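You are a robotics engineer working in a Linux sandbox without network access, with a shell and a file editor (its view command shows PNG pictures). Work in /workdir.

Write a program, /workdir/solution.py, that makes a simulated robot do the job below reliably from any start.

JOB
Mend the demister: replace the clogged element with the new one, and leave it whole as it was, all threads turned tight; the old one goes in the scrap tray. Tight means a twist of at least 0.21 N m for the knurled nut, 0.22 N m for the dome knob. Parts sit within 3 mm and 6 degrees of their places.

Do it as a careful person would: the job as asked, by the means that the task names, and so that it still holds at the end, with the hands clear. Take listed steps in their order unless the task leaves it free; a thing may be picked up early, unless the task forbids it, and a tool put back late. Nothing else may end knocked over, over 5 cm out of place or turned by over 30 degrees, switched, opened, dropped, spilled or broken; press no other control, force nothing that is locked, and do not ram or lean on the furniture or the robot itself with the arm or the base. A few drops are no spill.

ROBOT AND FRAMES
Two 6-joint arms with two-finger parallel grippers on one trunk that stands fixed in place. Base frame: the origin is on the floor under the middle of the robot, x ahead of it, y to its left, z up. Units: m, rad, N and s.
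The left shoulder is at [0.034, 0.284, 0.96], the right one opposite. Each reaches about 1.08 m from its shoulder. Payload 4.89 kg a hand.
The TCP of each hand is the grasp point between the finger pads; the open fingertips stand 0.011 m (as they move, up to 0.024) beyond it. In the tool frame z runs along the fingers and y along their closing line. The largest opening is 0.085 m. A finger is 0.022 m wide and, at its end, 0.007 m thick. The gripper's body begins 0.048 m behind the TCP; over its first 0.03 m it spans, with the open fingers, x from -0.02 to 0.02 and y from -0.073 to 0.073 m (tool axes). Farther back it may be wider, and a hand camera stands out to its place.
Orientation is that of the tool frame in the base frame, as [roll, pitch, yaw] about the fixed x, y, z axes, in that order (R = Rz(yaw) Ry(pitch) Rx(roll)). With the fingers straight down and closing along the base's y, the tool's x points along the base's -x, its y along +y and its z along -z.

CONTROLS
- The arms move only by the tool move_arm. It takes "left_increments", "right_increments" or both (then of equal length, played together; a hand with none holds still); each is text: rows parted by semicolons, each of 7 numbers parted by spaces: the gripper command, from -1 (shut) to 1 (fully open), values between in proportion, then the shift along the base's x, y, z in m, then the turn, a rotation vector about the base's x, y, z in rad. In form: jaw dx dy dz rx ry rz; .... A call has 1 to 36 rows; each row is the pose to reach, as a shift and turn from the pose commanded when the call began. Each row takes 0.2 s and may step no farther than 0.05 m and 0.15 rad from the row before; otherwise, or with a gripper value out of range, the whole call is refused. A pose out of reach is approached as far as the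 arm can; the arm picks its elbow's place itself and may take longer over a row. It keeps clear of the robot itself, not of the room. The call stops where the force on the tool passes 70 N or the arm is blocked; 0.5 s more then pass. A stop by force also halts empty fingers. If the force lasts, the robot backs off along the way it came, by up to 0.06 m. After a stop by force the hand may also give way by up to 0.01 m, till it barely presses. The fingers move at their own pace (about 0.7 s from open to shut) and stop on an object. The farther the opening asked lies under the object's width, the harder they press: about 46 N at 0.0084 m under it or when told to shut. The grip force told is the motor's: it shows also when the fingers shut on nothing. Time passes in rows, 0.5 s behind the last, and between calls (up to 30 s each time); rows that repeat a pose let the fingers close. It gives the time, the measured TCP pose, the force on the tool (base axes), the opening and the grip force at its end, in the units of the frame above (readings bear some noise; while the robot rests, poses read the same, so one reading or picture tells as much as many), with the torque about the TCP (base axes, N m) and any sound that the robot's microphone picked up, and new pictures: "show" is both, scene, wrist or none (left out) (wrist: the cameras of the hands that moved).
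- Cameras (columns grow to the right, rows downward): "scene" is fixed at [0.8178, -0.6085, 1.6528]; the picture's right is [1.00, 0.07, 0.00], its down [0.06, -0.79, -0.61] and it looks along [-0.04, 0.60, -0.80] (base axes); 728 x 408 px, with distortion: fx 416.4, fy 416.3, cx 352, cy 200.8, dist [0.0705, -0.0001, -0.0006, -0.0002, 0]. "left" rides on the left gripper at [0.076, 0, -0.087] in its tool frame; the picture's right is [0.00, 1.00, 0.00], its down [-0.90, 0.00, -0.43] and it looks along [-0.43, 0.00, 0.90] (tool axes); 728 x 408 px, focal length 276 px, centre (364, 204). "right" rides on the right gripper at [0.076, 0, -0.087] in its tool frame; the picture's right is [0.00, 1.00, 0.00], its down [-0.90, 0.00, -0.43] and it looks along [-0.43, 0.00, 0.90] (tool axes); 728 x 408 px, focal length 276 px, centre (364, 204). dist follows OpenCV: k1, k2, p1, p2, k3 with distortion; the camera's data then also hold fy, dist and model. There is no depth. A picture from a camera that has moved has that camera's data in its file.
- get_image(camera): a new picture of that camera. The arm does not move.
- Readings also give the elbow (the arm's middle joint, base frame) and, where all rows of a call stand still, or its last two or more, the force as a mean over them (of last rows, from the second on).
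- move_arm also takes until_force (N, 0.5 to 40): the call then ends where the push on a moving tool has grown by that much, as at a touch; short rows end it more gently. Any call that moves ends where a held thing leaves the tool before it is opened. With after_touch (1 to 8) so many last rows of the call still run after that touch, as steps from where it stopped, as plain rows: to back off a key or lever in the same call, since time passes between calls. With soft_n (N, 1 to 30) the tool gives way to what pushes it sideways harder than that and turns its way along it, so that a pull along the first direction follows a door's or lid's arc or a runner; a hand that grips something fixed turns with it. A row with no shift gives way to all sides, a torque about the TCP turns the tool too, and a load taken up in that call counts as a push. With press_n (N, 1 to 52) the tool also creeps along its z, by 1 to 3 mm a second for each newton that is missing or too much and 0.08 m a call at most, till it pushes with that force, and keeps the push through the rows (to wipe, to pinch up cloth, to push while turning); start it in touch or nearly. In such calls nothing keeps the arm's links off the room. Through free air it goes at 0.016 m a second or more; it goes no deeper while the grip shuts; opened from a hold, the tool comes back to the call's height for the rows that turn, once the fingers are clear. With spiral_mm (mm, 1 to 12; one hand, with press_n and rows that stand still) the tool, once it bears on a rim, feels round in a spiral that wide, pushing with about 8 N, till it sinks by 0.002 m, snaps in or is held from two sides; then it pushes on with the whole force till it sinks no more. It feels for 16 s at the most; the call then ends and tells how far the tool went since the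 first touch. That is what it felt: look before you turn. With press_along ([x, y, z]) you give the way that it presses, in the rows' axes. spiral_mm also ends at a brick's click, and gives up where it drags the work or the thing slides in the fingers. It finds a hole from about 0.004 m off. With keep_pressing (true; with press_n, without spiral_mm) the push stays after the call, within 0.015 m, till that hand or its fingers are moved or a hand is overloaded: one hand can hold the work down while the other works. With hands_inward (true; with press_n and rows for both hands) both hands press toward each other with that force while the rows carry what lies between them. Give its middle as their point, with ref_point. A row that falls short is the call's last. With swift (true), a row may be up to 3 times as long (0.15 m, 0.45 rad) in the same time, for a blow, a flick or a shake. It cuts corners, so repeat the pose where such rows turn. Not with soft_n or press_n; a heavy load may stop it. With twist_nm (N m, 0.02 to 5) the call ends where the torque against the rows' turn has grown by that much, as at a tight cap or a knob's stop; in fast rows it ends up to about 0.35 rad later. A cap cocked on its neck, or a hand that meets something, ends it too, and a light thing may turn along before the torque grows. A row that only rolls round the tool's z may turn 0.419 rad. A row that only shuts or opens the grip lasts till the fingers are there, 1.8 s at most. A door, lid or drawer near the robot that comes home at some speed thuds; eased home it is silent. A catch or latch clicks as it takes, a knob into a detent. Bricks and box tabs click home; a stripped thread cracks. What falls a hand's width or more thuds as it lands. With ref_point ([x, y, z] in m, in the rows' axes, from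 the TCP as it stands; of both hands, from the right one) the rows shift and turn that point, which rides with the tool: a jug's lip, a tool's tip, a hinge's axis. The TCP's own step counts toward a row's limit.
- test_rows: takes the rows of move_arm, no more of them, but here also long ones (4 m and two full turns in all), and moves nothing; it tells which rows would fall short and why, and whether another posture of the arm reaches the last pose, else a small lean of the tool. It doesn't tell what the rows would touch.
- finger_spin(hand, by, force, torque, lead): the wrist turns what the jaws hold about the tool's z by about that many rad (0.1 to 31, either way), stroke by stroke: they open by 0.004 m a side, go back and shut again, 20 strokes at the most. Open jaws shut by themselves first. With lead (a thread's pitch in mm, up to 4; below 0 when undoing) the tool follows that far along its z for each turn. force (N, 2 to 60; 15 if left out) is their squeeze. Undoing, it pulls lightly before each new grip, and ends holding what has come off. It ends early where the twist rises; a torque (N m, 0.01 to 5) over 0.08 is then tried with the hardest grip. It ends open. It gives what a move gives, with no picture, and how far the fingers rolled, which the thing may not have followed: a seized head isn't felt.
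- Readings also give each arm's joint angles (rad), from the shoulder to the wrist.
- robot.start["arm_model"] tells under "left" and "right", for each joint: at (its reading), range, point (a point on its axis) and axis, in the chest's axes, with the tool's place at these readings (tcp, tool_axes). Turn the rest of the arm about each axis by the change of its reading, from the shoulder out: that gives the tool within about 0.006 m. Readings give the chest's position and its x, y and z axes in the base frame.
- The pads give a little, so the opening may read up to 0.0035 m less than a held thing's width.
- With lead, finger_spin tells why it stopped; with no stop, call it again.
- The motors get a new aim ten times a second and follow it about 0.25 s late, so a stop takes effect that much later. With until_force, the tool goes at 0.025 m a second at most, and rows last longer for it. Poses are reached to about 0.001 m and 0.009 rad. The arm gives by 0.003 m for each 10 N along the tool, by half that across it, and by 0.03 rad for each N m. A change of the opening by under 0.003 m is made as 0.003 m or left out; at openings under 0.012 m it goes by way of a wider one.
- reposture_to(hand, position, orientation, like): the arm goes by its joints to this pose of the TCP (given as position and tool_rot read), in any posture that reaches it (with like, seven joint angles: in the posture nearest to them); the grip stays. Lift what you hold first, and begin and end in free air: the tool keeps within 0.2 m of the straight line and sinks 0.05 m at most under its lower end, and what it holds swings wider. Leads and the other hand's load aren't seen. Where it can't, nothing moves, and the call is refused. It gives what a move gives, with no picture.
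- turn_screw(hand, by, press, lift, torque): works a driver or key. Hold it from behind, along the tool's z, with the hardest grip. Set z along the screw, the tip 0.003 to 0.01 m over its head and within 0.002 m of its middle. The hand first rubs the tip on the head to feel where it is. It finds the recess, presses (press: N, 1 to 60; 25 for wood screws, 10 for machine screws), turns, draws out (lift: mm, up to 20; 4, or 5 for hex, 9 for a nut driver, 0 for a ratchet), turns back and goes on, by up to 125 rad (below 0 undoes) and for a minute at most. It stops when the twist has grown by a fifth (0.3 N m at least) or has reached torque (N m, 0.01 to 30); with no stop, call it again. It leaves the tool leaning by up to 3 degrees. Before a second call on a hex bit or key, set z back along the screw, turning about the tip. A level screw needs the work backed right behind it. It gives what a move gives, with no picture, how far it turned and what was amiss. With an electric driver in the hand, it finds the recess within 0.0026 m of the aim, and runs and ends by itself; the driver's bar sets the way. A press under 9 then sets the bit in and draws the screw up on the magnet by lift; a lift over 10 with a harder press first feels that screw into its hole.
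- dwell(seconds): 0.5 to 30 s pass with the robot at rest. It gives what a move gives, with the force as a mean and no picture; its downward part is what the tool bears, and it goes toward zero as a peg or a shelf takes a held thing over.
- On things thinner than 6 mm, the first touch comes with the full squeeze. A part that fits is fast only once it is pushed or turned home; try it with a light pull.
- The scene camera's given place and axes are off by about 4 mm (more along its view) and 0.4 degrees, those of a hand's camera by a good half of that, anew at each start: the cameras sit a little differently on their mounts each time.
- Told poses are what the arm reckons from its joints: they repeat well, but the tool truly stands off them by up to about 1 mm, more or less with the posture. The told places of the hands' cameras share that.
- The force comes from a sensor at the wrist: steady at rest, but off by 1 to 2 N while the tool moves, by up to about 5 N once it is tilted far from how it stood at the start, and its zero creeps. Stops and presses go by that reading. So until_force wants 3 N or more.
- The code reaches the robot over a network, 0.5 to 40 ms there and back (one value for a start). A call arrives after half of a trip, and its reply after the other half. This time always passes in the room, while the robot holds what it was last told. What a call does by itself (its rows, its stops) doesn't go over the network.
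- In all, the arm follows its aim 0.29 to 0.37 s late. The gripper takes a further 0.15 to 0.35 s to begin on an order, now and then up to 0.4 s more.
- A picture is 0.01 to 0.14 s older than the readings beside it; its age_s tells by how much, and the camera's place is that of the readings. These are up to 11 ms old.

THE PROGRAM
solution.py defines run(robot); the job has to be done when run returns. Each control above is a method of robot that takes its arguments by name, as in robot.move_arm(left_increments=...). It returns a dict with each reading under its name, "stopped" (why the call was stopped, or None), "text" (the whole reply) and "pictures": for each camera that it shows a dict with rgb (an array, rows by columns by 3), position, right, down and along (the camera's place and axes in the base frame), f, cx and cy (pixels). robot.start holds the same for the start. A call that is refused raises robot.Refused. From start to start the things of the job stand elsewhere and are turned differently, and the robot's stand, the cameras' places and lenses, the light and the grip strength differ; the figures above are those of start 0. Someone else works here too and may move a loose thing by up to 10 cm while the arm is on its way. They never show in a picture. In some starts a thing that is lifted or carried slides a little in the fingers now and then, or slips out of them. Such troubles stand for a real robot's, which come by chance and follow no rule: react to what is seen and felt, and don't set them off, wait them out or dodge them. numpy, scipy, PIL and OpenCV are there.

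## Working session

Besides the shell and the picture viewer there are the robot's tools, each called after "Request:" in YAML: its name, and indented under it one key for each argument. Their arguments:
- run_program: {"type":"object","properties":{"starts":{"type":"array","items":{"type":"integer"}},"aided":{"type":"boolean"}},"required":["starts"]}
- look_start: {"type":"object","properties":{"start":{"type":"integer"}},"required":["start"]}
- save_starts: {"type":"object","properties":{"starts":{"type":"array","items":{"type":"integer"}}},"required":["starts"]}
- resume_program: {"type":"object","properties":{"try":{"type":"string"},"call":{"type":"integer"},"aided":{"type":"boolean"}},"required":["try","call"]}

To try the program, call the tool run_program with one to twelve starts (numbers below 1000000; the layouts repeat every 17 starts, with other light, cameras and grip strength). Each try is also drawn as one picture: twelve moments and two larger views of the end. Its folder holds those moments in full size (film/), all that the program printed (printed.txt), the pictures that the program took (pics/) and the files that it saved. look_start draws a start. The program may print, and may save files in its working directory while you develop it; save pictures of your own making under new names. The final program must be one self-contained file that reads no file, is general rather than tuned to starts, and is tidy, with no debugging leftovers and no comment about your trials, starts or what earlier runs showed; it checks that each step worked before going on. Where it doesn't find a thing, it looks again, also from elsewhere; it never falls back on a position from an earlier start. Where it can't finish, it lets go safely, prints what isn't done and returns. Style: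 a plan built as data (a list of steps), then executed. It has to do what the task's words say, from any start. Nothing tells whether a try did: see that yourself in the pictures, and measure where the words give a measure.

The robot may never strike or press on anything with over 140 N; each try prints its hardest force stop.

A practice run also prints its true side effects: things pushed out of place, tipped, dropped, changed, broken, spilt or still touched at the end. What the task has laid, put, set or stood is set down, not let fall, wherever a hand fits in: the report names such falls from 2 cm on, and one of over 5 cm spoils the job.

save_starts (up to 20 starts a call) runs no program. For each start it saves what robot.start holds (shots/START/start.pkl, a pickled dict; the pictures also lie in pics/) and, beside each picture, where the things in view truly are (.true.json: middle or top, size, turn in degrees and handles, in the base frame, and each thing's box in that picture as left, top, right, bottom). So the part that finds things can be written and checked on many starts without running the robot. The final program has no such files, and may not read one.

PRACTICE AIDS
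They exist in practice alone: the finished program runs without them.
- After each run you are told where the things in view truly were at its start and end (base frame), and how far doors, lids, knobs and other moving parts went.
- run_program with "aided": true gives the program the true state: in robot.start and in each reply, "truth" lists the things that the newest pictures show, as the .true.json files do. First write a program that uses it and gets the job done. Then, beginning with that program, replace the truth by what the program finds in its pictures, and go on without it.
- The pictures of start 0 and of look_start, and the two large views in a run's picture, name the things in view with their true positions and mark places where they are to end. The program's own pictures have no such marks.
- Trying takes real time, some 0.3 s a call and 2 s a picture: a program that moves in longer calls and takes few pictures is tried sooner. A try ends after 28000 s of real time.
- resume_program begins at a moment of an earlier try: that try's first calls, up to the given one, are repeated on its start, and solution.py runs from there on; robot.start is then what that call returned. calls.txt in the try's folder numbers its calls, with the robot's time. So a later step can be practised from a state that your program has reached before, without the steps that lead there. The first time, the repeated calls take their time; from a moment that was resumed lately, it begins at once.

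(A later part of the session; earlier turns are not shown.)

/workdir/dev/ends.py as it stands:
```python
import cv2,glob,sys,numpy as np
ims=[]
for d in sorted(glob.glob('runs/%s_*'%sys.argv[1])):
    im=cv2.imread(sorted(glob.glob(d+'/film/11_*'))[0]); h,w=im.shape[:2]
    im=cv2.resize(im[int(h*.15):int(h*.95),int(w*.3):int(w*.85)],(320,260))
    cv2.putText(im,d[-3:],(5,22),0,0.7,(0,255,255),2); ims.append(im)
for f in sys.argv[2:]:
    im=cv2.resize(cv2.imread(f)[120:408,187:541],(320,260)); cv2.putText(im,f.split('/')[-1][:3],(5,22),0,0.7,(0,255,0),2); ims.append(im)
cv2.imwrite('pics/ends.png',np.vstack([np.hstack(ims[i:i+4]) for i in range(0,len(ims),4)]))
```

View /workdir/pics/ends.png

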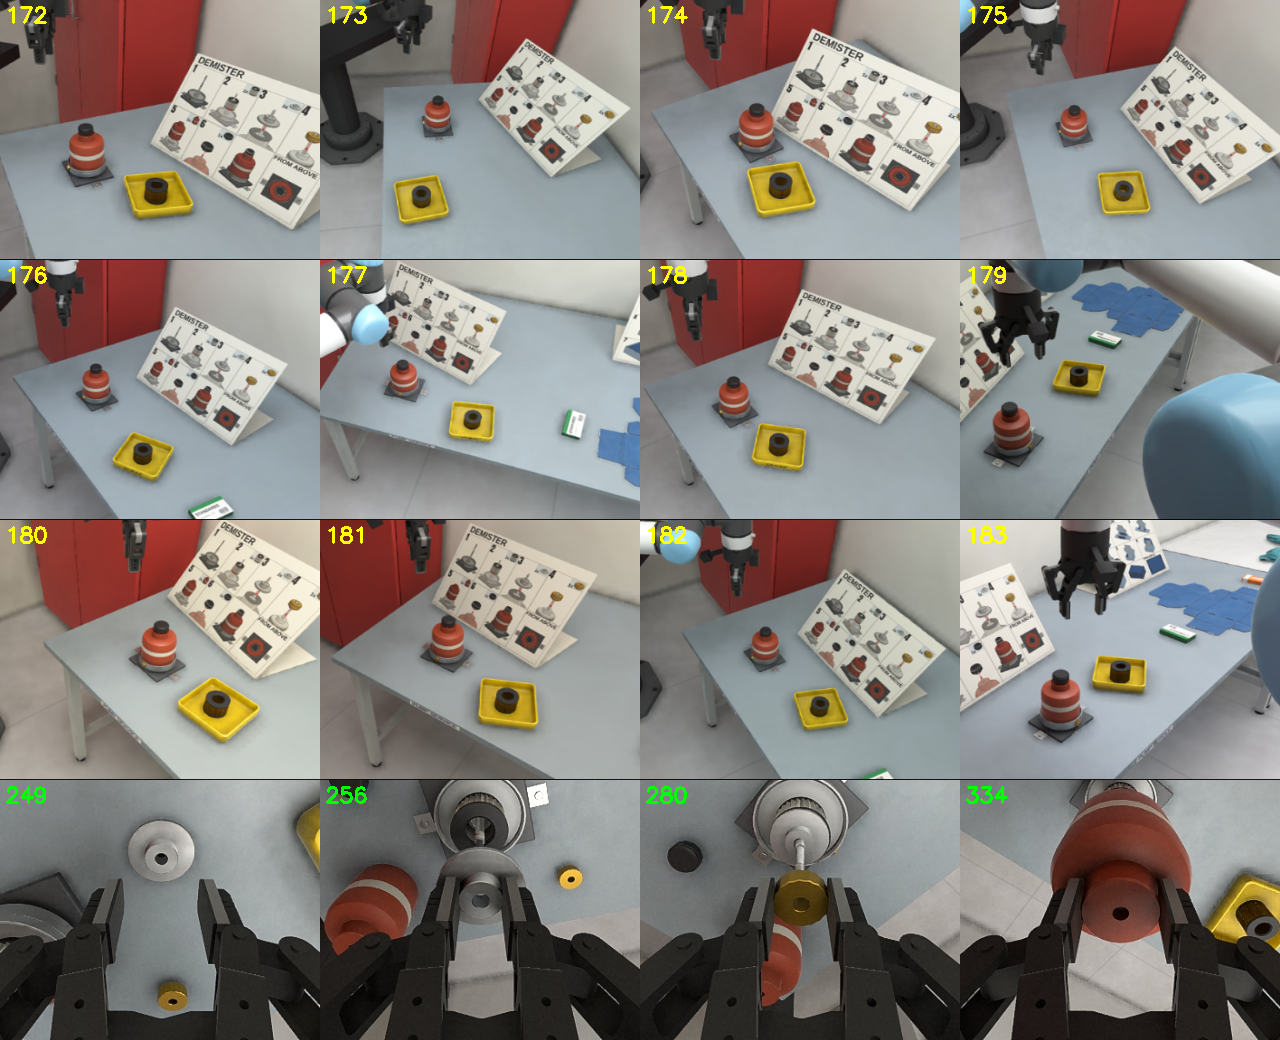

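Request:
run_program:
  starts: [184,185,186,187,188,189,190,191,192,193,194,195]
  aided: false

```text
start 184: the program ran to its end; ended at 691 s after 342 calls; force stops 0; side effects: none; picture: runs/028_start184/film.png
truly, at the start (base frame, m): element middle [0.737, -0.256, 0.762], turned -48.0 degrees; filter dome middle [0.764, -0.085, 0.818], turned -45.0 degrees; dome knob middle [0.764, -0.085, 0.878], turned -45.0 degrees; scrap tray top [1.016, -0.3, 0.744], turned -8.0 degrees; fire hose cabinet right door middle [0.533, 0.526, 1.1], turned to 0.0 degrees (shut 0.0, open 100.0)
truly, at the end (base frame, m): element middle [0.763, -0.084, 0.79], turned -34.0 degrees; filter dome middle [0.764, -0.084, 0.818], turned -45.0 degrees; dome knob middle [0.764, -0.085, 0.878], turned -170.0 degrees; clogged element middle [1.013, -0.301, 0.766], turned -90.0 degrees; scrap tray top [1.016, -0.3, 0.744], turned -8.0 degrees; fire hose cabinet right door middle [0.533, 0.526, 1.1], turned to 0.0 degrees (shut 0.0, open 100.0)
truly, parts that move: fire hose cabinet right door turns from 0 (shut) to 100 (open) degrees: 0 at the start, 0 to 0 on the way, 0 at the end; blue mailer left inner wall turns from 90 (shut) to 0 (open) degrees: 0 at the start, 0 to 0 on the way, 0 at the end; blue mailer left outer wall turns from 90 (shut) to 0 (open) degrees: -0 at the start, -0 to -0 on the way, -0 at the end; blue mailer left front ear turns from 90 (shut) to 0 (open) degrees: -0 at the start, -0 to -0 on the way, -0 at the end
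Done: draw the left arm back.
Done: find the demister.
Done: measure the demister.
Done: find the new element.
Done: find the scrap tray and free room.
Done: unscrew the dome knob.
Done: lift the dome off.
Done: unscrew the knurled nut.
Done: lift the clamp plate off.
Done: put the clogged element in the scrap tray.
Done: fit the new element.
Done: fit the clamp plate.
Done: screw the knurled nut tight.
Done: fit the dome.
Done: screw the dome knob tight.
Done: stand clear.

start 185: the program ran to its end; ended at 753 s after 358 calls; force stops 0; side effects: none; picture: runs/028_start185/film.png
truly, at the start (base frame, m): element middle [0.811, -0.348, 0.762], turned -167.0 degrees; filter dome middle [0.728, -0.191, 0.818], turned -45.0 degrees; dome knob middle [0.728, -0.191, 0.878], turned -45.0 degrees; scrap tray top [0.958, -0.411, 0.744], turned -62.0 degrees; fire hose cabinet right door middle [0.498, 0.42, 1.1], turned to 0.0 degrees (shut 0.0, open 100.0)
truly, at the end (base frame, m): element middle [0.728, -0.191, 0.79], turned -148.0 degrees; filter dome middle [0.728, -0.192, 0.818], turned -46.0 degrees; dome knob middle [0.728, -0.191, 0.878], turned -173.0 degrees; clogged element middle [0.956, -0.414, 0.766], turned -60.0 degrees; scrap tray top [0.958, -0.411, 0.744], turned -62.0 degrees; fire hose cabinet right door middle [0.498, 0.42, 1.1], turned to 0.0 degrees (shut 0.0, open 100.0)
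truly, parts that move: fire hose cabinet right door turns from 0 (shut) to 100 (open) degrees: 0 at the start, 0 to 0 on the way, 0 at the end; blue mailer left inner wall turns from 90 (shut) to 0 (open) degrees: 0 at the start, 0 to 0 on the way, 0 at the end; blue mailer left outer wall turns from 90 (shut) to 0 (open) degrees: -0 at the start, -0 to -0 on the way, -0 at the end; blue mailer left wall top turns from 90 (shut) to 0 (open) degrees: 0 at the start, 0 to 0 on the way, 0 at the end; blue mailer left front ear turns from 90 (shut) to 0 (open) degrees: -0 at the start, -0 to -0 on the way, -0 at the end; blue mailer left back ear turns from 90 (shut) to 0 (open) degrees: 0 at the start, 0 to 0 on the way, 0 at the end
Done: draw the left arm back.
Done: find the demister.
Done: measure the demister.
Done: find the new element.
Done: find the scrap tray and free room.
Done: unscrew the dome knob.
Done: lift the dome off.
Done: unscrew the knurled nut.
Done: lift the clamp plate off.
Done: put the clogged element in the scrap tray.
Done: fit the new element.
Done: fit the clamp plate.
Done: screw the knurled nut tight.
Done: fit the dome.
Done: screw the dome knob tight.
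Done: stand clear.

start 186: the program ran to its end; ended at 727 s after 341 calls; force stops 0; side effects: none; picture: runs/028_start186/film.png
truly, at the start (base frame, m): element middle [0.83, -0.208, 0.762], turned 17.0 degrees; filter dome middle [0.799, -0.05, 0.818], turned -45.0 degrees; dome knob middle [0.799, -0.05, 0.878], turned -45.0 degrees; scrap tray top [0.999, -0.286, 0.744], turned -27.0 degrees; fire hose cabinet right door middle [0.569, 0.561, 1.1], turned to 0.0 degrees (shut 0.0, open 100.0)
truly, at the end (base frame, m): element middle [0.799, -0.05, 0.79], turned 22.0 degrees; clamp plate middle [0.799, -0.05, 0.819], turned -38.0 degrees; filter dome middle [0.71, 0.085, 0.79], turned -44.0 degrees; knurled nut middle [0.799, -0.05, 0.833], turned -166.0 degrees; dome knob middle [0.651, -0.014, 0.75], turned 139.0 degrees; clogged element middle [1.0, -0.285, 0.766], turned -43.0 degrees; scrap tray top [1.0, -0.286, 0.744], turned -27.0 degrees; scrap tray middle [1.0, -0.286, 0.755], turned -27.0 degrees; ampoule box middle [1.188, -0.425, 0.749], turned 41.0 degrees; fire hose cabinet right door middle [0.569, 0.561, 1.1], turned to 0.0 degrees (shut 0.0, open 100.0); demister leaflet middle [1.159, 0.029, 0.873], turned -64.0 degrees; blue mailer left inner wall middle [1.237, -0.529, 0.741], turned to 0.0 degrees (shut 90.0, open 0.0)
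truly, parts that move: fire hose cabinet right door turns from 0 (shut) to 100 (open) degrees: 0 at the start, 0 to 0 on the way, 0 at the end; blue mailer left inner wall turns from 90 (shut) to 0 (open) degrees: 0 at the start, 0 to 0 on the way, 0 at the end; blue mailer left wall top turns from 90 (shut) to 0 (open) degrees: 0 at the start, 0 to 0 on the way, 0 at the end; blue mailer left outer wall turns from 90 (shut) to 0 (open) degrees: -0 at the start, -0 to -0 on the way, -0 at the end; blue mailer left back ear turns from 90 (shut) to 0 (open) degrees: 0 at the start, 0 to 0 on the way, 0 at the end; blue mailer left front ear turns from 90 (shut) to 0 (open) degrees: -0 at the start, -0 to -0 on the way, -0 at the end
Done: draw the left arm back.
Done: find the demister.
Done: measure the demister.
Done: find the new element.
Done: find the scrap tray and free room.
Done: unscrew the dome knob.
Done: lift the dome off.
Done: unscrew the knurled nut.
Done: lift the clamp plate off.
Done: put the clogged element in the scrap tray.
Done: fit the new element.
Done: fit the clamp plate.
The knurled nut slipped out of the fingers; fetching it again.
The knurled nut is not between the fingers; fetching it again.
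Stopped: the knurled nut was not found. Not done: screw the knurled nut tight; fit the dome; screw the dome knob tight; stand clear.

start 187: the program ran to its end; ended at 660 s after 343 calls; force stops 0; side effects: none; picture: runs/028_start187/film.png
truly, at the start (base frame, m): element middle [0.864, -0.068, 0.762], turned 41.0 degrees; filter dome middle [0.764, -0.085, 0.818], turned -45.0 degrees; dome knob middle [0.764, -0.085, 0.878], turned -45.0 degrees; scrap tray top [0.874, -0.232, 0.744], turned -60.0 degrees; fire hose cabinet right door middle [0.533, 0.526, 1.1], turned to 0.0 degrees (shut 0.0, open 100.0); scrap tray middle [0.874, -0.232, 0.755], turned -60.0 degrees
truly, at the end (base frame, m): element middle [0.764, -0.085, 0.79], turned 71.0 degrees; filter dome middle [0.765, -0.084, 0.818], turned -45.0 degrees; dome knob middle [0.764, -0.085, 0.878], turned 179.0 degrees; clogged element middle [0.871, -0.232, 0.766], turned -59.0 degrees; scrap tray top [0.874, -0.232, 0.744], turned -60.0 degrees; fire hose cabinet right door middle [0.533, 0.526, 1.1], turned to 0.0 degrees (shut 0.0, open 100.0); scrap tray middle [0.874, -0.232, 0.755], turned -60.0 degrees
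truly, parts that move: fire hose cabinet right door turns from 0 (shut) to 100 (open) degrees: 0 at the start, 0 to 0 on the way, 0 at the end
Done: draw the left arm back.
Done: find the demister.
Done: measure the demister.
Done: find the new element.
Done: find the scrap tray and free room.
Done: unscrew the dome knob.
Done: lift the dome off.
Done: unscrew the knurled nut.
Done: lift the clamp plate off.
Done: put the clogged element in the scrap tray.
Done: fit the new element.
Done: fit the clamp plate.
Done: screw the knurled nut tight.
Done: fit the dome.
Done: screw the dome knob tight.
Done: stand clear.

start 188: the program ran to its end; ended at 678 s after 340 calls; force stops 0; side effects: none; picture: runs/028_start188/film.png
truly, at the start (base frame, m): element middle [0.742, -0.385, 0.762], turned -164.0 degrees; filter dome middle [0.728, -0.191, 0.818], turned -45.0 degrees; dome knob middle [0.728, -0.191, 0.878], turned -45.0 degrees; scrap tray top [0.947, -0.336, 0.744], turned -63.0 degrees; fire hose cabinet right door middle [0.498, 0.42, 1.1], turned to 0.0 degrees (shut 0.0, open 100.0)
truly, at the end (base frame, m): element middle [0.728, -0.191, 0.79], turned -148.0 degrees; filter dome middle [0.729, -0.192, 0.818], turned -45.0 degrees; dome knob middle [0.728, -0.191, 0.878], turned -170.0 degrees; clogged element middle [0.944, -0.335, 0.766], turned -51.0 degrees; scrap tray top [0.947, -0.336, 0.744], turned -63.0 degrees; fire hose cabinet right door middle [0.498, 0.42, 1.1], turned to 0.0 degrees (shut 0.0, open 100.0)
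truly, parts that move: fire hose cabinet right door turns from 0 (shut) to 100 (open) degrees: 0 at the start, 0 to 0 on the way, 0 at the end; blue mailer left inner wall turns from 90 (shut) to 0 (open) degrees: 0 at the start, 0 to 0 on the way, 0 at the end; blue mailer left wall top turns from 90 (shut) to 0 (open) degrees: 0 at the start, 0 to 0 on the way, 0 at the end
Done: draw the left arm back.
Done: find the demister.
Done: measure the demister.
Done: find the new element.
Done: find the scrap tray and free room.
Done: unscrew the dome knob.
Done: lift the dome off.
Done: unscrew the knurled nut.
Done: lift the clamp plate off.
Done: put the clogged element in the scrap tray.
Done: fit the new element.
Done: fit the clamp plate.
Done: screw the knurled nut tight.
Done: fit the dome.
Done: screw the dome knob tight.
Done: stand clear.

start 189: the program ran to its end; ended at 813 s after 384 calls; force stops 0; side effects: none; picture: runs/028_start189/film.png
truly, at the start (base frame, m): element middle [0.755, -0.217, 0.762], turned 129.0 degrees; filter dome middle [0.764, -0.085, 0.818], turned -45.0 degrees; dome knob middle [0.764, -0.085, 0.878], turned -45.0 degrees; scrap tray top [0.955, -0.124, 0.744], turned -59.0 degrees; fire hose cabinet right door middle [0.533, 0.526, 1.1], turned to 0.0 degrees (shut 0.0, open 100.0)
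truly, at the end (base frame, m): element middle [0.763, -0.086, 0.79], turned 131.0 degrees; filter dome middle [0.765, -0.085, 0.818], turned -50.0 degrees; dome knob middle [0.764, -0.085, 0.878], turned -169.0 degrees; clogged element middle [0.955, -0.125, 0.766], turned -4.0 degrees; scrap tray top [0.955, -0.123, 0.744], turned -59.0 degrees; fire hose cabinet right door middle [0.533, 0.526, 1.1], turned to 0.0 degrees (shut 0.0, open 100.0); scrap tray middle [0.955, -0.123, 0.755], turned -59.0 degrees
truly, parts that move: fire hose cabinet right door turns from 0 (shut) to 100 (open) degrees: 0 at the start, 0 to 0 on the way, 0 at the end
Done: draw the left arm back.
Done: find the demister.
Done: measure the demister.
Done: find the new element.
Done: find the scrap tray and free room.
Done: unscrew the dome knob.
Done: lift the dome off.
The knurled nut slipped out of the fingers; fetching it again.
Done: unscrew the knurled nut.
Done: lift the clamp plate off.
Done: put the clogged element in the scrap tray.
Done: fit the new element.
Done: fit the clamp plate.
Done: screw the knurled nut tight.
Done: fit the dome.
Done: screw the dome knob tight.
Done: stand clear.

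start 190: the program ran to its end; ended at 824 s after 379 calls; force stops 0; side effects: none; picture: runs/028_start190/film.png
truly, at the start (base frame, m): element middle [0.813, -0.215, 0.762], turned 21.0 degrees; filter dome middle [0.764, -0.085, 0.818], turned -45.0 degrees; dome knob middle [0.764, -0.085, 0.878], turned -45.0 degrees; scrap tray top [0.926, -0.364, 0.744], turned -38.0 degrees
truly, at the end (base frame, m): element middle [0.764, -0.085, 0.79], turned 33.0 degrees; filter dome middle [0.765, -0.085, 0.818], turned -49.0 degrees; dome knob middle [0.764, -0.085, 0.878], turned 172.0 degrees; clogged element middle [0.926, -0.362, 0.766], turned -67.0 degrees; scrap tray top [0.926, -0.364, 0.744], turned -38.0 degrees; fire hose cabinet right door middle [0.533, 0.526, 1.1], turned to 0.0 degrees (shut 0.0, open 100.0)
truly, parts that move: fire hose cabinet right door turns from 0 (shut) to 100 (open) degrees: 0 at the start, 0 to 0 on the way, 0 at the end; blue mailer left inner wall turns from 90 (shut) to 0 (open) degrees: 0 at the start, 0 to 0 on the way, 0 at the end; blue mailer left wall top turns from 90 (shut) to 0 (open) degrees: 0 at the start, 0 to 0 on the way, 0 at the end; blue mailer left outer wall turns from 90 (shut) to 0 (open) degrees: -0 at the start, -0 to -0 on the way, -0 at the end; blue mailer left front ear turns from 90 (shut) to 0 (open) degrees: -0 at the start, -0 to -0 on the way, -0 at the end; blue mailer left back ear turns from 90 (shut) to 0 (open) degrees: 0 at the start, 0 to 0 on the way, 0 at the end
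Done: draw the left arm back.
Done: find the demister.
Done: measure the demister.
Done: find the new element.
Done: find the scrap tray and free room.
Done: unscrew the dome knob.
Done: lift the dome off.
Done: unscrew the knurled nut.
Done: lift the clamp plate off.
Done: put the clogged element in the scrap tray.
Done: fit the new element.
Done: fit the clamp plate.
Done: screw the knurled nut tight.
The dome slipped out of the fingers; fetching it again.
Done: fit the dome.
Done: screw the dome knob tight.
Done: stand clear.

start 191: the program ran to its end; ended at 723 s after 346 calls; force stops 0; side effects: none; picture: runs/028_start191/film.png
truly, at the start (base frame, m): element middle [0.645, -0.217, 0.762], turned 14.0 degrees; filter dome middle [0.764, -0.156, 0.818], turned -45.0 degrees; dome knob middle [0.764, -0.156, 0.878], turned -45.0 degrees; scrap tray top [0.856, -0.297, 0.744], turned 117.0 degrees; fire hose cabinet right door middle [0.533, 0.455, 1.1], turned to 0.0 degrees (shut 0.0, open 100.0)
truly, at the end (base frame, m): element middle [0.763, -0.156, 0.79], turned 13.0 degrees; filter dome middle [0.765, -0.155, 0.818], turned -45.0 degrees; dome knob middle [0.764, -0.156, 0.878], turned -174.0 degrees; clogged element middle [0.852, -0.296, 0.766], turned -48.0 degrees; scrap tray top [0.856, -0.297, 0.744], turned 117.0 degrees; fire hose cabinet right door middle [0.533, 0.455, 1.1], turned to 0.0 degrees (shut 0.0, open 100.0); scrap tray middle [0.856, -0.297, 0.755], turned 117.0 degrees; demister leaflet middle [1.005, -0.092, 0.873], turned -29.0 degrees
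truly, parts that move: fire hose cabinet right door turns from 0 (shut) to 100 (open) degrees: 0 at the start, 0 to 0 on the way, 0 at the end
Done: draw the left arm back.
Done: find the demister.
Done: measure the demister.
Done: find the new element.
Done: find the scrap tray and free room.
Done: unscrew the dome knob.
Done: lift the dome off.
Done: unscrew the knurled nut.
Done: lift the clamp plate off.
Done: put the clogged element in the scrap tray.
Done: fit the new element.
Done: fit the clamp plate.
Done: screw the knurled nut tight.
Done: fit the dome.
Done: screw the dome knob tight.
Done: stand clear.

start 192: the program ran to its end; ended at 725 s after 345 calls; force stops 0; side effects: none; picture: runs/028_start192/film.png
truly, at the start (base frame, m): element middle [0.657, -0.131, 0.762], turned -56.0 degrees; filter dome middle [0.764, -0.085, 0.818], turned -45.0 degrees; dome knob middle [0.764, -0.085, 0.878], turned -45.0 degrees; scrap tray top [1.0, -0.226, 0.744], turned 123.0 degrees; fire hose cabinet right door middle [0.533, 0.526, 1.1], turned to 0.0 degrees (shut 0.0, open 100.0)
truly, at the end (base frame, m): element middle [0.763, -0.085, 0.79], turned -72.0 degrees; filter dome middle [0.763, -0.085, 0.818], turned -45.0 degrees; dome knob middle [0.764, -0.085, 0.878], turned -172.0 degrees; clogged element middle [1.0, -0.225, 0.766], turned -59.0 degrees; scrap tray top [1.0, -0.226, 0.744], turned 123.0 degrees; fire hose cabinet right door middle [0.533, 0.526, 1.1], turned to 0.0 degrees (shut 0.0, open 100.0)
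truly, parts that move: fire hose cabinet right door turns from 0 (shut) to 100 (open) degrees: 0 at the start, 0 to 0 on the way, 0 at the end; blue mailer left inner wall turns from 90 (shut) to 0 (open) degrees: 0 at the start, 0 to 0 on the way, 0 at the end; blue mailer left wall top turns from 90 (shut) to 0 (open) degrees: 0 at the start, 0 to 0 on the way, 0 at the end
Done: draw the left arm back.
Done: find the demister.
Done: measure the demister.
Done: find the new element.
Done: find the scrap tray and free room.
Done: unscrew the dome knob.
Done: lift the dome off.
Done: unscrew the knurled nut.
Done: lift the clamp plate off.
Done: put the clogged element in the scrap tray.
Done: fit the new element.
Done: fit the clamp plate.
Done: screw the knurled nut tight.
Done: fit the dome.
Done: screw the dome knob tight.
Done: stand clear.

start 193: the program ran to its end; ended at 725 s after 347 calls; force stops 0; side effects: none; picture: runs/028_start193/film.png
truly, at the start (base frame, m): element middle [0.681, -0.219, 0.762], turned 123.0 degrees; filter dome middle [0.728, -0.12, 0.818], turned -45.0 degrees; dome knob middle [0.728, -0.12, 0.878], turned -45.0 degrees; scrap tray top [0.925, -0.356, 0.744], turned -15.0 degrees; fire hose cabinet right door middle [0.498, 0.491, 1.1], turned to 0.0 degrees (shut 0.0, open 100.0)
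truly, at the end (base frame, m): element middle [0.728, -0.121, 0.79], turned 94.0 degrees; filter dome middle [0.728, -0.121, 0.818], turned -45.0 degrees; dome knob middle [0.728, -0.12, 0.878], turned -174.0 degrees; clogged element middle [0.92, -0.353, 0.766], turned -9.0 degrees; scrap tray top [0.925, -0.356, 0.744], turned -15.0 degrees; fire hose cabinet right door middle [0.498, 0.491, 1.1], turned to 0.0 degrees (shut 0.0, open 100.0)
truly, parts that move: fire hose cabinet right door turns from 0 (shut) to 100 (open) degrees: 0 at the start, 0 to 0 on the way, 0 at the end; blue mailer left inner wall turns from 90 (shut) to 0 (open) degrees: 0 at the start, 0 to 0 on the way, 0 at the end; blue mailer left wall top turns from 90 (shut) to 0 (open) degrees: 0 at the start, 0 to 0 on the way, 0 at the end; blue mailer left outer wall turns from 90 (shut) to 0 (open) degrees: -0 at the start, -0 to -0 on the way, -0 at the end; blue mailer left back ear turns from 90 (shut) to 0 (open) degrees: 0 at the start, 0 to 0 on the way, 0 at the end; blue mailer left front ear turns from 90 (shut) to 0 (open) degrees: -0 at the start, -0 to -0 on the way, -0 at the end
Done: draw the left arm back.
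Done: find the demister.
Done: measure the demister.
Done: find the new element.
Done: find the scrap tray and free room.
Done: unscrew the dome knob.
Done: lift the dome off.
Done: unscrew the knurled nut.
Done: lift the clamp plate off.
Done: put the clogged element in the scrap tray.
Done: fit the new element.
Done: fit the clamp plate.
Done: screw the knurled nut tight.
Done: fit the dome.
Done: screw the dome knob tight.
Done: stand clear.

start 194: the program ran to its end; ended at 738 s after 358 calls; force stops 0; side effects: none; picture: runs/028_start194/film.png
truly, at the start (base frame, m): element middle [0.698, -0.164, 0.762], turned -166.0 degrees; filter dome middle [0.799, -0.12, 0.818], turned -45.0 degrees; dome knob middle [0.799, -0.12, 0.878], turned -45.0 degrees; scrap tray top [0.918, -0.348, 0.744], turned -35.0 degrees; fire hose cabinet right door middle [0.568, 0.491, 1.1], turned to 0.0 degrees (shut 0.0, open 100.0); scrap tray middle [0.918, -0.348, 0.755], turned -35.0 degrees
truly, at the end (base frame, m): element middle [0.799, -0.12, 0.79], turned -160.0 degrees; filter dome middle [0.798, -0.121, 0.818], turned -44.0 degrees; dome knob middle [0.799, -0.12, 0.878], turned -171.0 degrees; clogged element middle [0.919, -0.349, 0.766], turned -66.0 degrees; scrap tray top [0.919, -0.348, 0.744], turned -35.0 degrees; fire hose cabinet right door middle [0.568, 0.491, 1.1], turned to 0.0 degrees (shut 0.0, open 100.0); demister leaflet middle [0.993, 0.019, 0.873], turned -65.0 degrees; scrap tray middle [0.919, -0.348, 0.755], turned -35.0 degrees
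truly, parts that move: fire hose cabinet right door turns from 0 (shut) to 100 (open) degrees: 0 at the start, 0 to 0 on the way, 0 at the end; blue mailer left inner wall turns from 90 (shut) to 0 (open) degrees: 0 at the start, 0 to 0 on the way, 0 at the end; blue mailer left wall top turns from 90 (shut) to 0 (open) degrees: 0 at the start, 0 to 0 on the way, 0 at the end
Done: draw the left arm back.
Done: find the demister.
Done: measure the demister.
Done: find the new element.
Done: find the scrap tray and free room.
Done: unscrew the dome knob.
Done: lift the dome off.
Done: unscrew the knurled nut.
Done: lift the clamp plate off.
Done: put the clogged element in the scrap tray.
Done: fit the new element.
Done: fit the clamp plate.
Done: screw the knurled nut tight.
Done: fit the dome.
Done: screw the dome knob tight.
Done: stand clear.

start 195: the program ran to its end; ended at 783 s after 380 calls; force stops 0; side effects: none; picture: runs/028_start195/film.png
truly, at the start (base frame, m): element middle [0.699, -0.132, 0.762], turned 55.0 degrees; filter dome middle [0.799, -0.049, 0.818], turned -45.0 degrees; dome knob middle [0.799, -0.049, 0.878], turned -45.0 degrees; scrap tray top [0.951, -0.168, 0.744], turned 2.0 degrees; fire hose cabinet right door middle [0.568, 0.561, 1.1], turned to 0.0 degrees (shut 0.0, open 100.0)
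truly, at the end (base frame, m): element middle [0.799, -0.049, 0.79], turned 55.0 degrees; filter dome middle [0.799, -0.049, 0.818], turned -56.0 degrees; dome knob middle [0.799, -0.049, 0.878], turned -172.0 degrees; clogged element middle [0.949, -0.165, 0.766], turned -34.0 degrees; scrap tray top [0.951, -0.168, 0.744], turned 2.0 degrees; fire hose cabinet right door middle [0.568, 0.561, 1.1], turned to 0.0 degrees (shut 0.0, open 100.0); scrap tray middle [0.951, -0.168, 0.755], turned 2.0 degrees
truly, parts that move: fire hose cabinet right door turns from 0 (shut) to 100 (open) degrees: 0 at the start, 0 to 0 on the way, 0 at the end
Done: draw the left arm back.
Done: find the demister.
Done: measure the demister.
Done: find the new element.
Done: find the scrap tray and free room.
Done: unscrew the dome knob.
Done: lift the dome off.
Done: unscrew the knurled nut.
Done: lift the clamp plate off.
Done: put the clogged element in the scrap tray.
Done: fit the new element.
Done: fit the clamp plate.
Done: screw the knurled nut tight.
The dome slipped out of the fingers; fetching it again.
Done: fit the dome.
Done: screw the dome knob tight.
Done: stand clear.
```

```bash
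cd /workdir; cmp solution.py dev/final_candidate_2.py && echo same; wc -l solution.py src/*.py; ls runs | tail -30; python dev/ends.py 028; for d in runs/028_*; do echo $d $(grep -c finger_spin $d/calls.txt) "$(tr '\n' '|' < $d/printed.txt | tail -c 200)"; done
```

```text
same
  1379 solution.py
    71 src/a_head.py
    63 src/b_parts.py
   223 src/c_vision.py
   118 src/d_find.py
   209 src/e_arm.py
   695 src/f_job.py
  2758 total
026_start160
026_start161
026_start163
026_start164
026_start166
026_start168
027_start172
027_start173
027_start174
027_start175
027_start176
027_start177
027_start178
027_start179
027_start180
027_start181
027_start182
027_start183
028_start184
028_start185
028_start186
028_start187
028_start188
028_start189
028_start190
028_start191
028_start192
028_start193
028_start194
028_start195
runs/028_start184 4 the clogged element in the scrap tray.|Done: fit the new element.|Done: fit the clamp plate.|Done: screw the knurled nut tight.|Done: fit the dome.|Done: screw the dome knob tight.|Done: stand clear.|
runs/028_start185 4 the clogged element in the scrap tray.|Done: fit the new element.|Done: fit the clamp plate.|Done: screw the knurled nut tight.|Done: fit the dome.|Done: screw the dome knob tight.|Done: stand clear.|
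runs/028_start186 0 in.|The knurled nut is not between the fingers; fetching it again.|Stopped: the knurled nut was not found. Not done: screw the knurled nut tight; fit the dome; screw the dome knob tight; stand clear.|
runs/028_start187 4 the clogged element in the scrap tray.|Done: fit the new element.|Done: fit the clamp plate.|Done: screw the knurled nut tight.|Done: fit the dome.|Done: screw the dome knob tight.|Done: stand clear.|
runs/028_start188 4 the clogged element in the scrap tray.|Done: fit the new element.|Done: fit the clamp plate.|Done: screw the knurled nut tight.|Done: fit the dome.|Done: screw the dome knob tight.|Done: stand clear.|
runs/028_start189 4 the clogged element in the scrap tray.|Done: fit the new element.|Done: fit the clamp plate.|Done: screw the knurled nut tight.|Done: fit the dome.|Done: screw the dome knob tight.|Done: stand clear.|
runs/028_start190 4  element.|Done: fit the clamp plate.|Done: screw the knurled nut tight.|The dome slipped out of the fingers; fetching it again.|Done: fit the dome.|Done: screw the dome knob tight.|Done: stand clear.|
runs/028_start191 4 the clogged element in the scrap tray.|Done: fit the new element.|Done: fit the clamp plate.|Done: screw the knurled nut tight.|Done: fit the dome.|Done: screw the dome knob tight.|Done: stand clear.|
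runs/028_start192 4 the clogged element in the scrap tray.|Done: fit the new element.|Done: fit the clamp plate.|Done: screw the knurled nut tight.|Done: fit the dome.|Done: screw the dome knob tight.|Done: stand clear.|
runs/028_start193 4 the clogged element in the scrap tray.|Done: fit the new element.|Done: fit the clamp plate.|Done: screw the knurled nut tight.|Done: fit the dome.|Done: screw the dome knob tight.|Done: stand clear.|
runs/028_start194 4 the clogged element in the scrap tray.|Done: fit the new element.|Done: fit the clamp plate.|Done: screw the knurled nut tight.|Done: fit the dome.|Done: screw the dome knob tight.|Done: stand clear.|
runs/028_start195 4  element.|Done: fit the clamp plate.|Done: screw the knurled nut tight.|The dome slipped out of the fingers; fetching it again.|Done: fit the dome.|Done: screw the dome knob tight.|Done: stand clear.|
```

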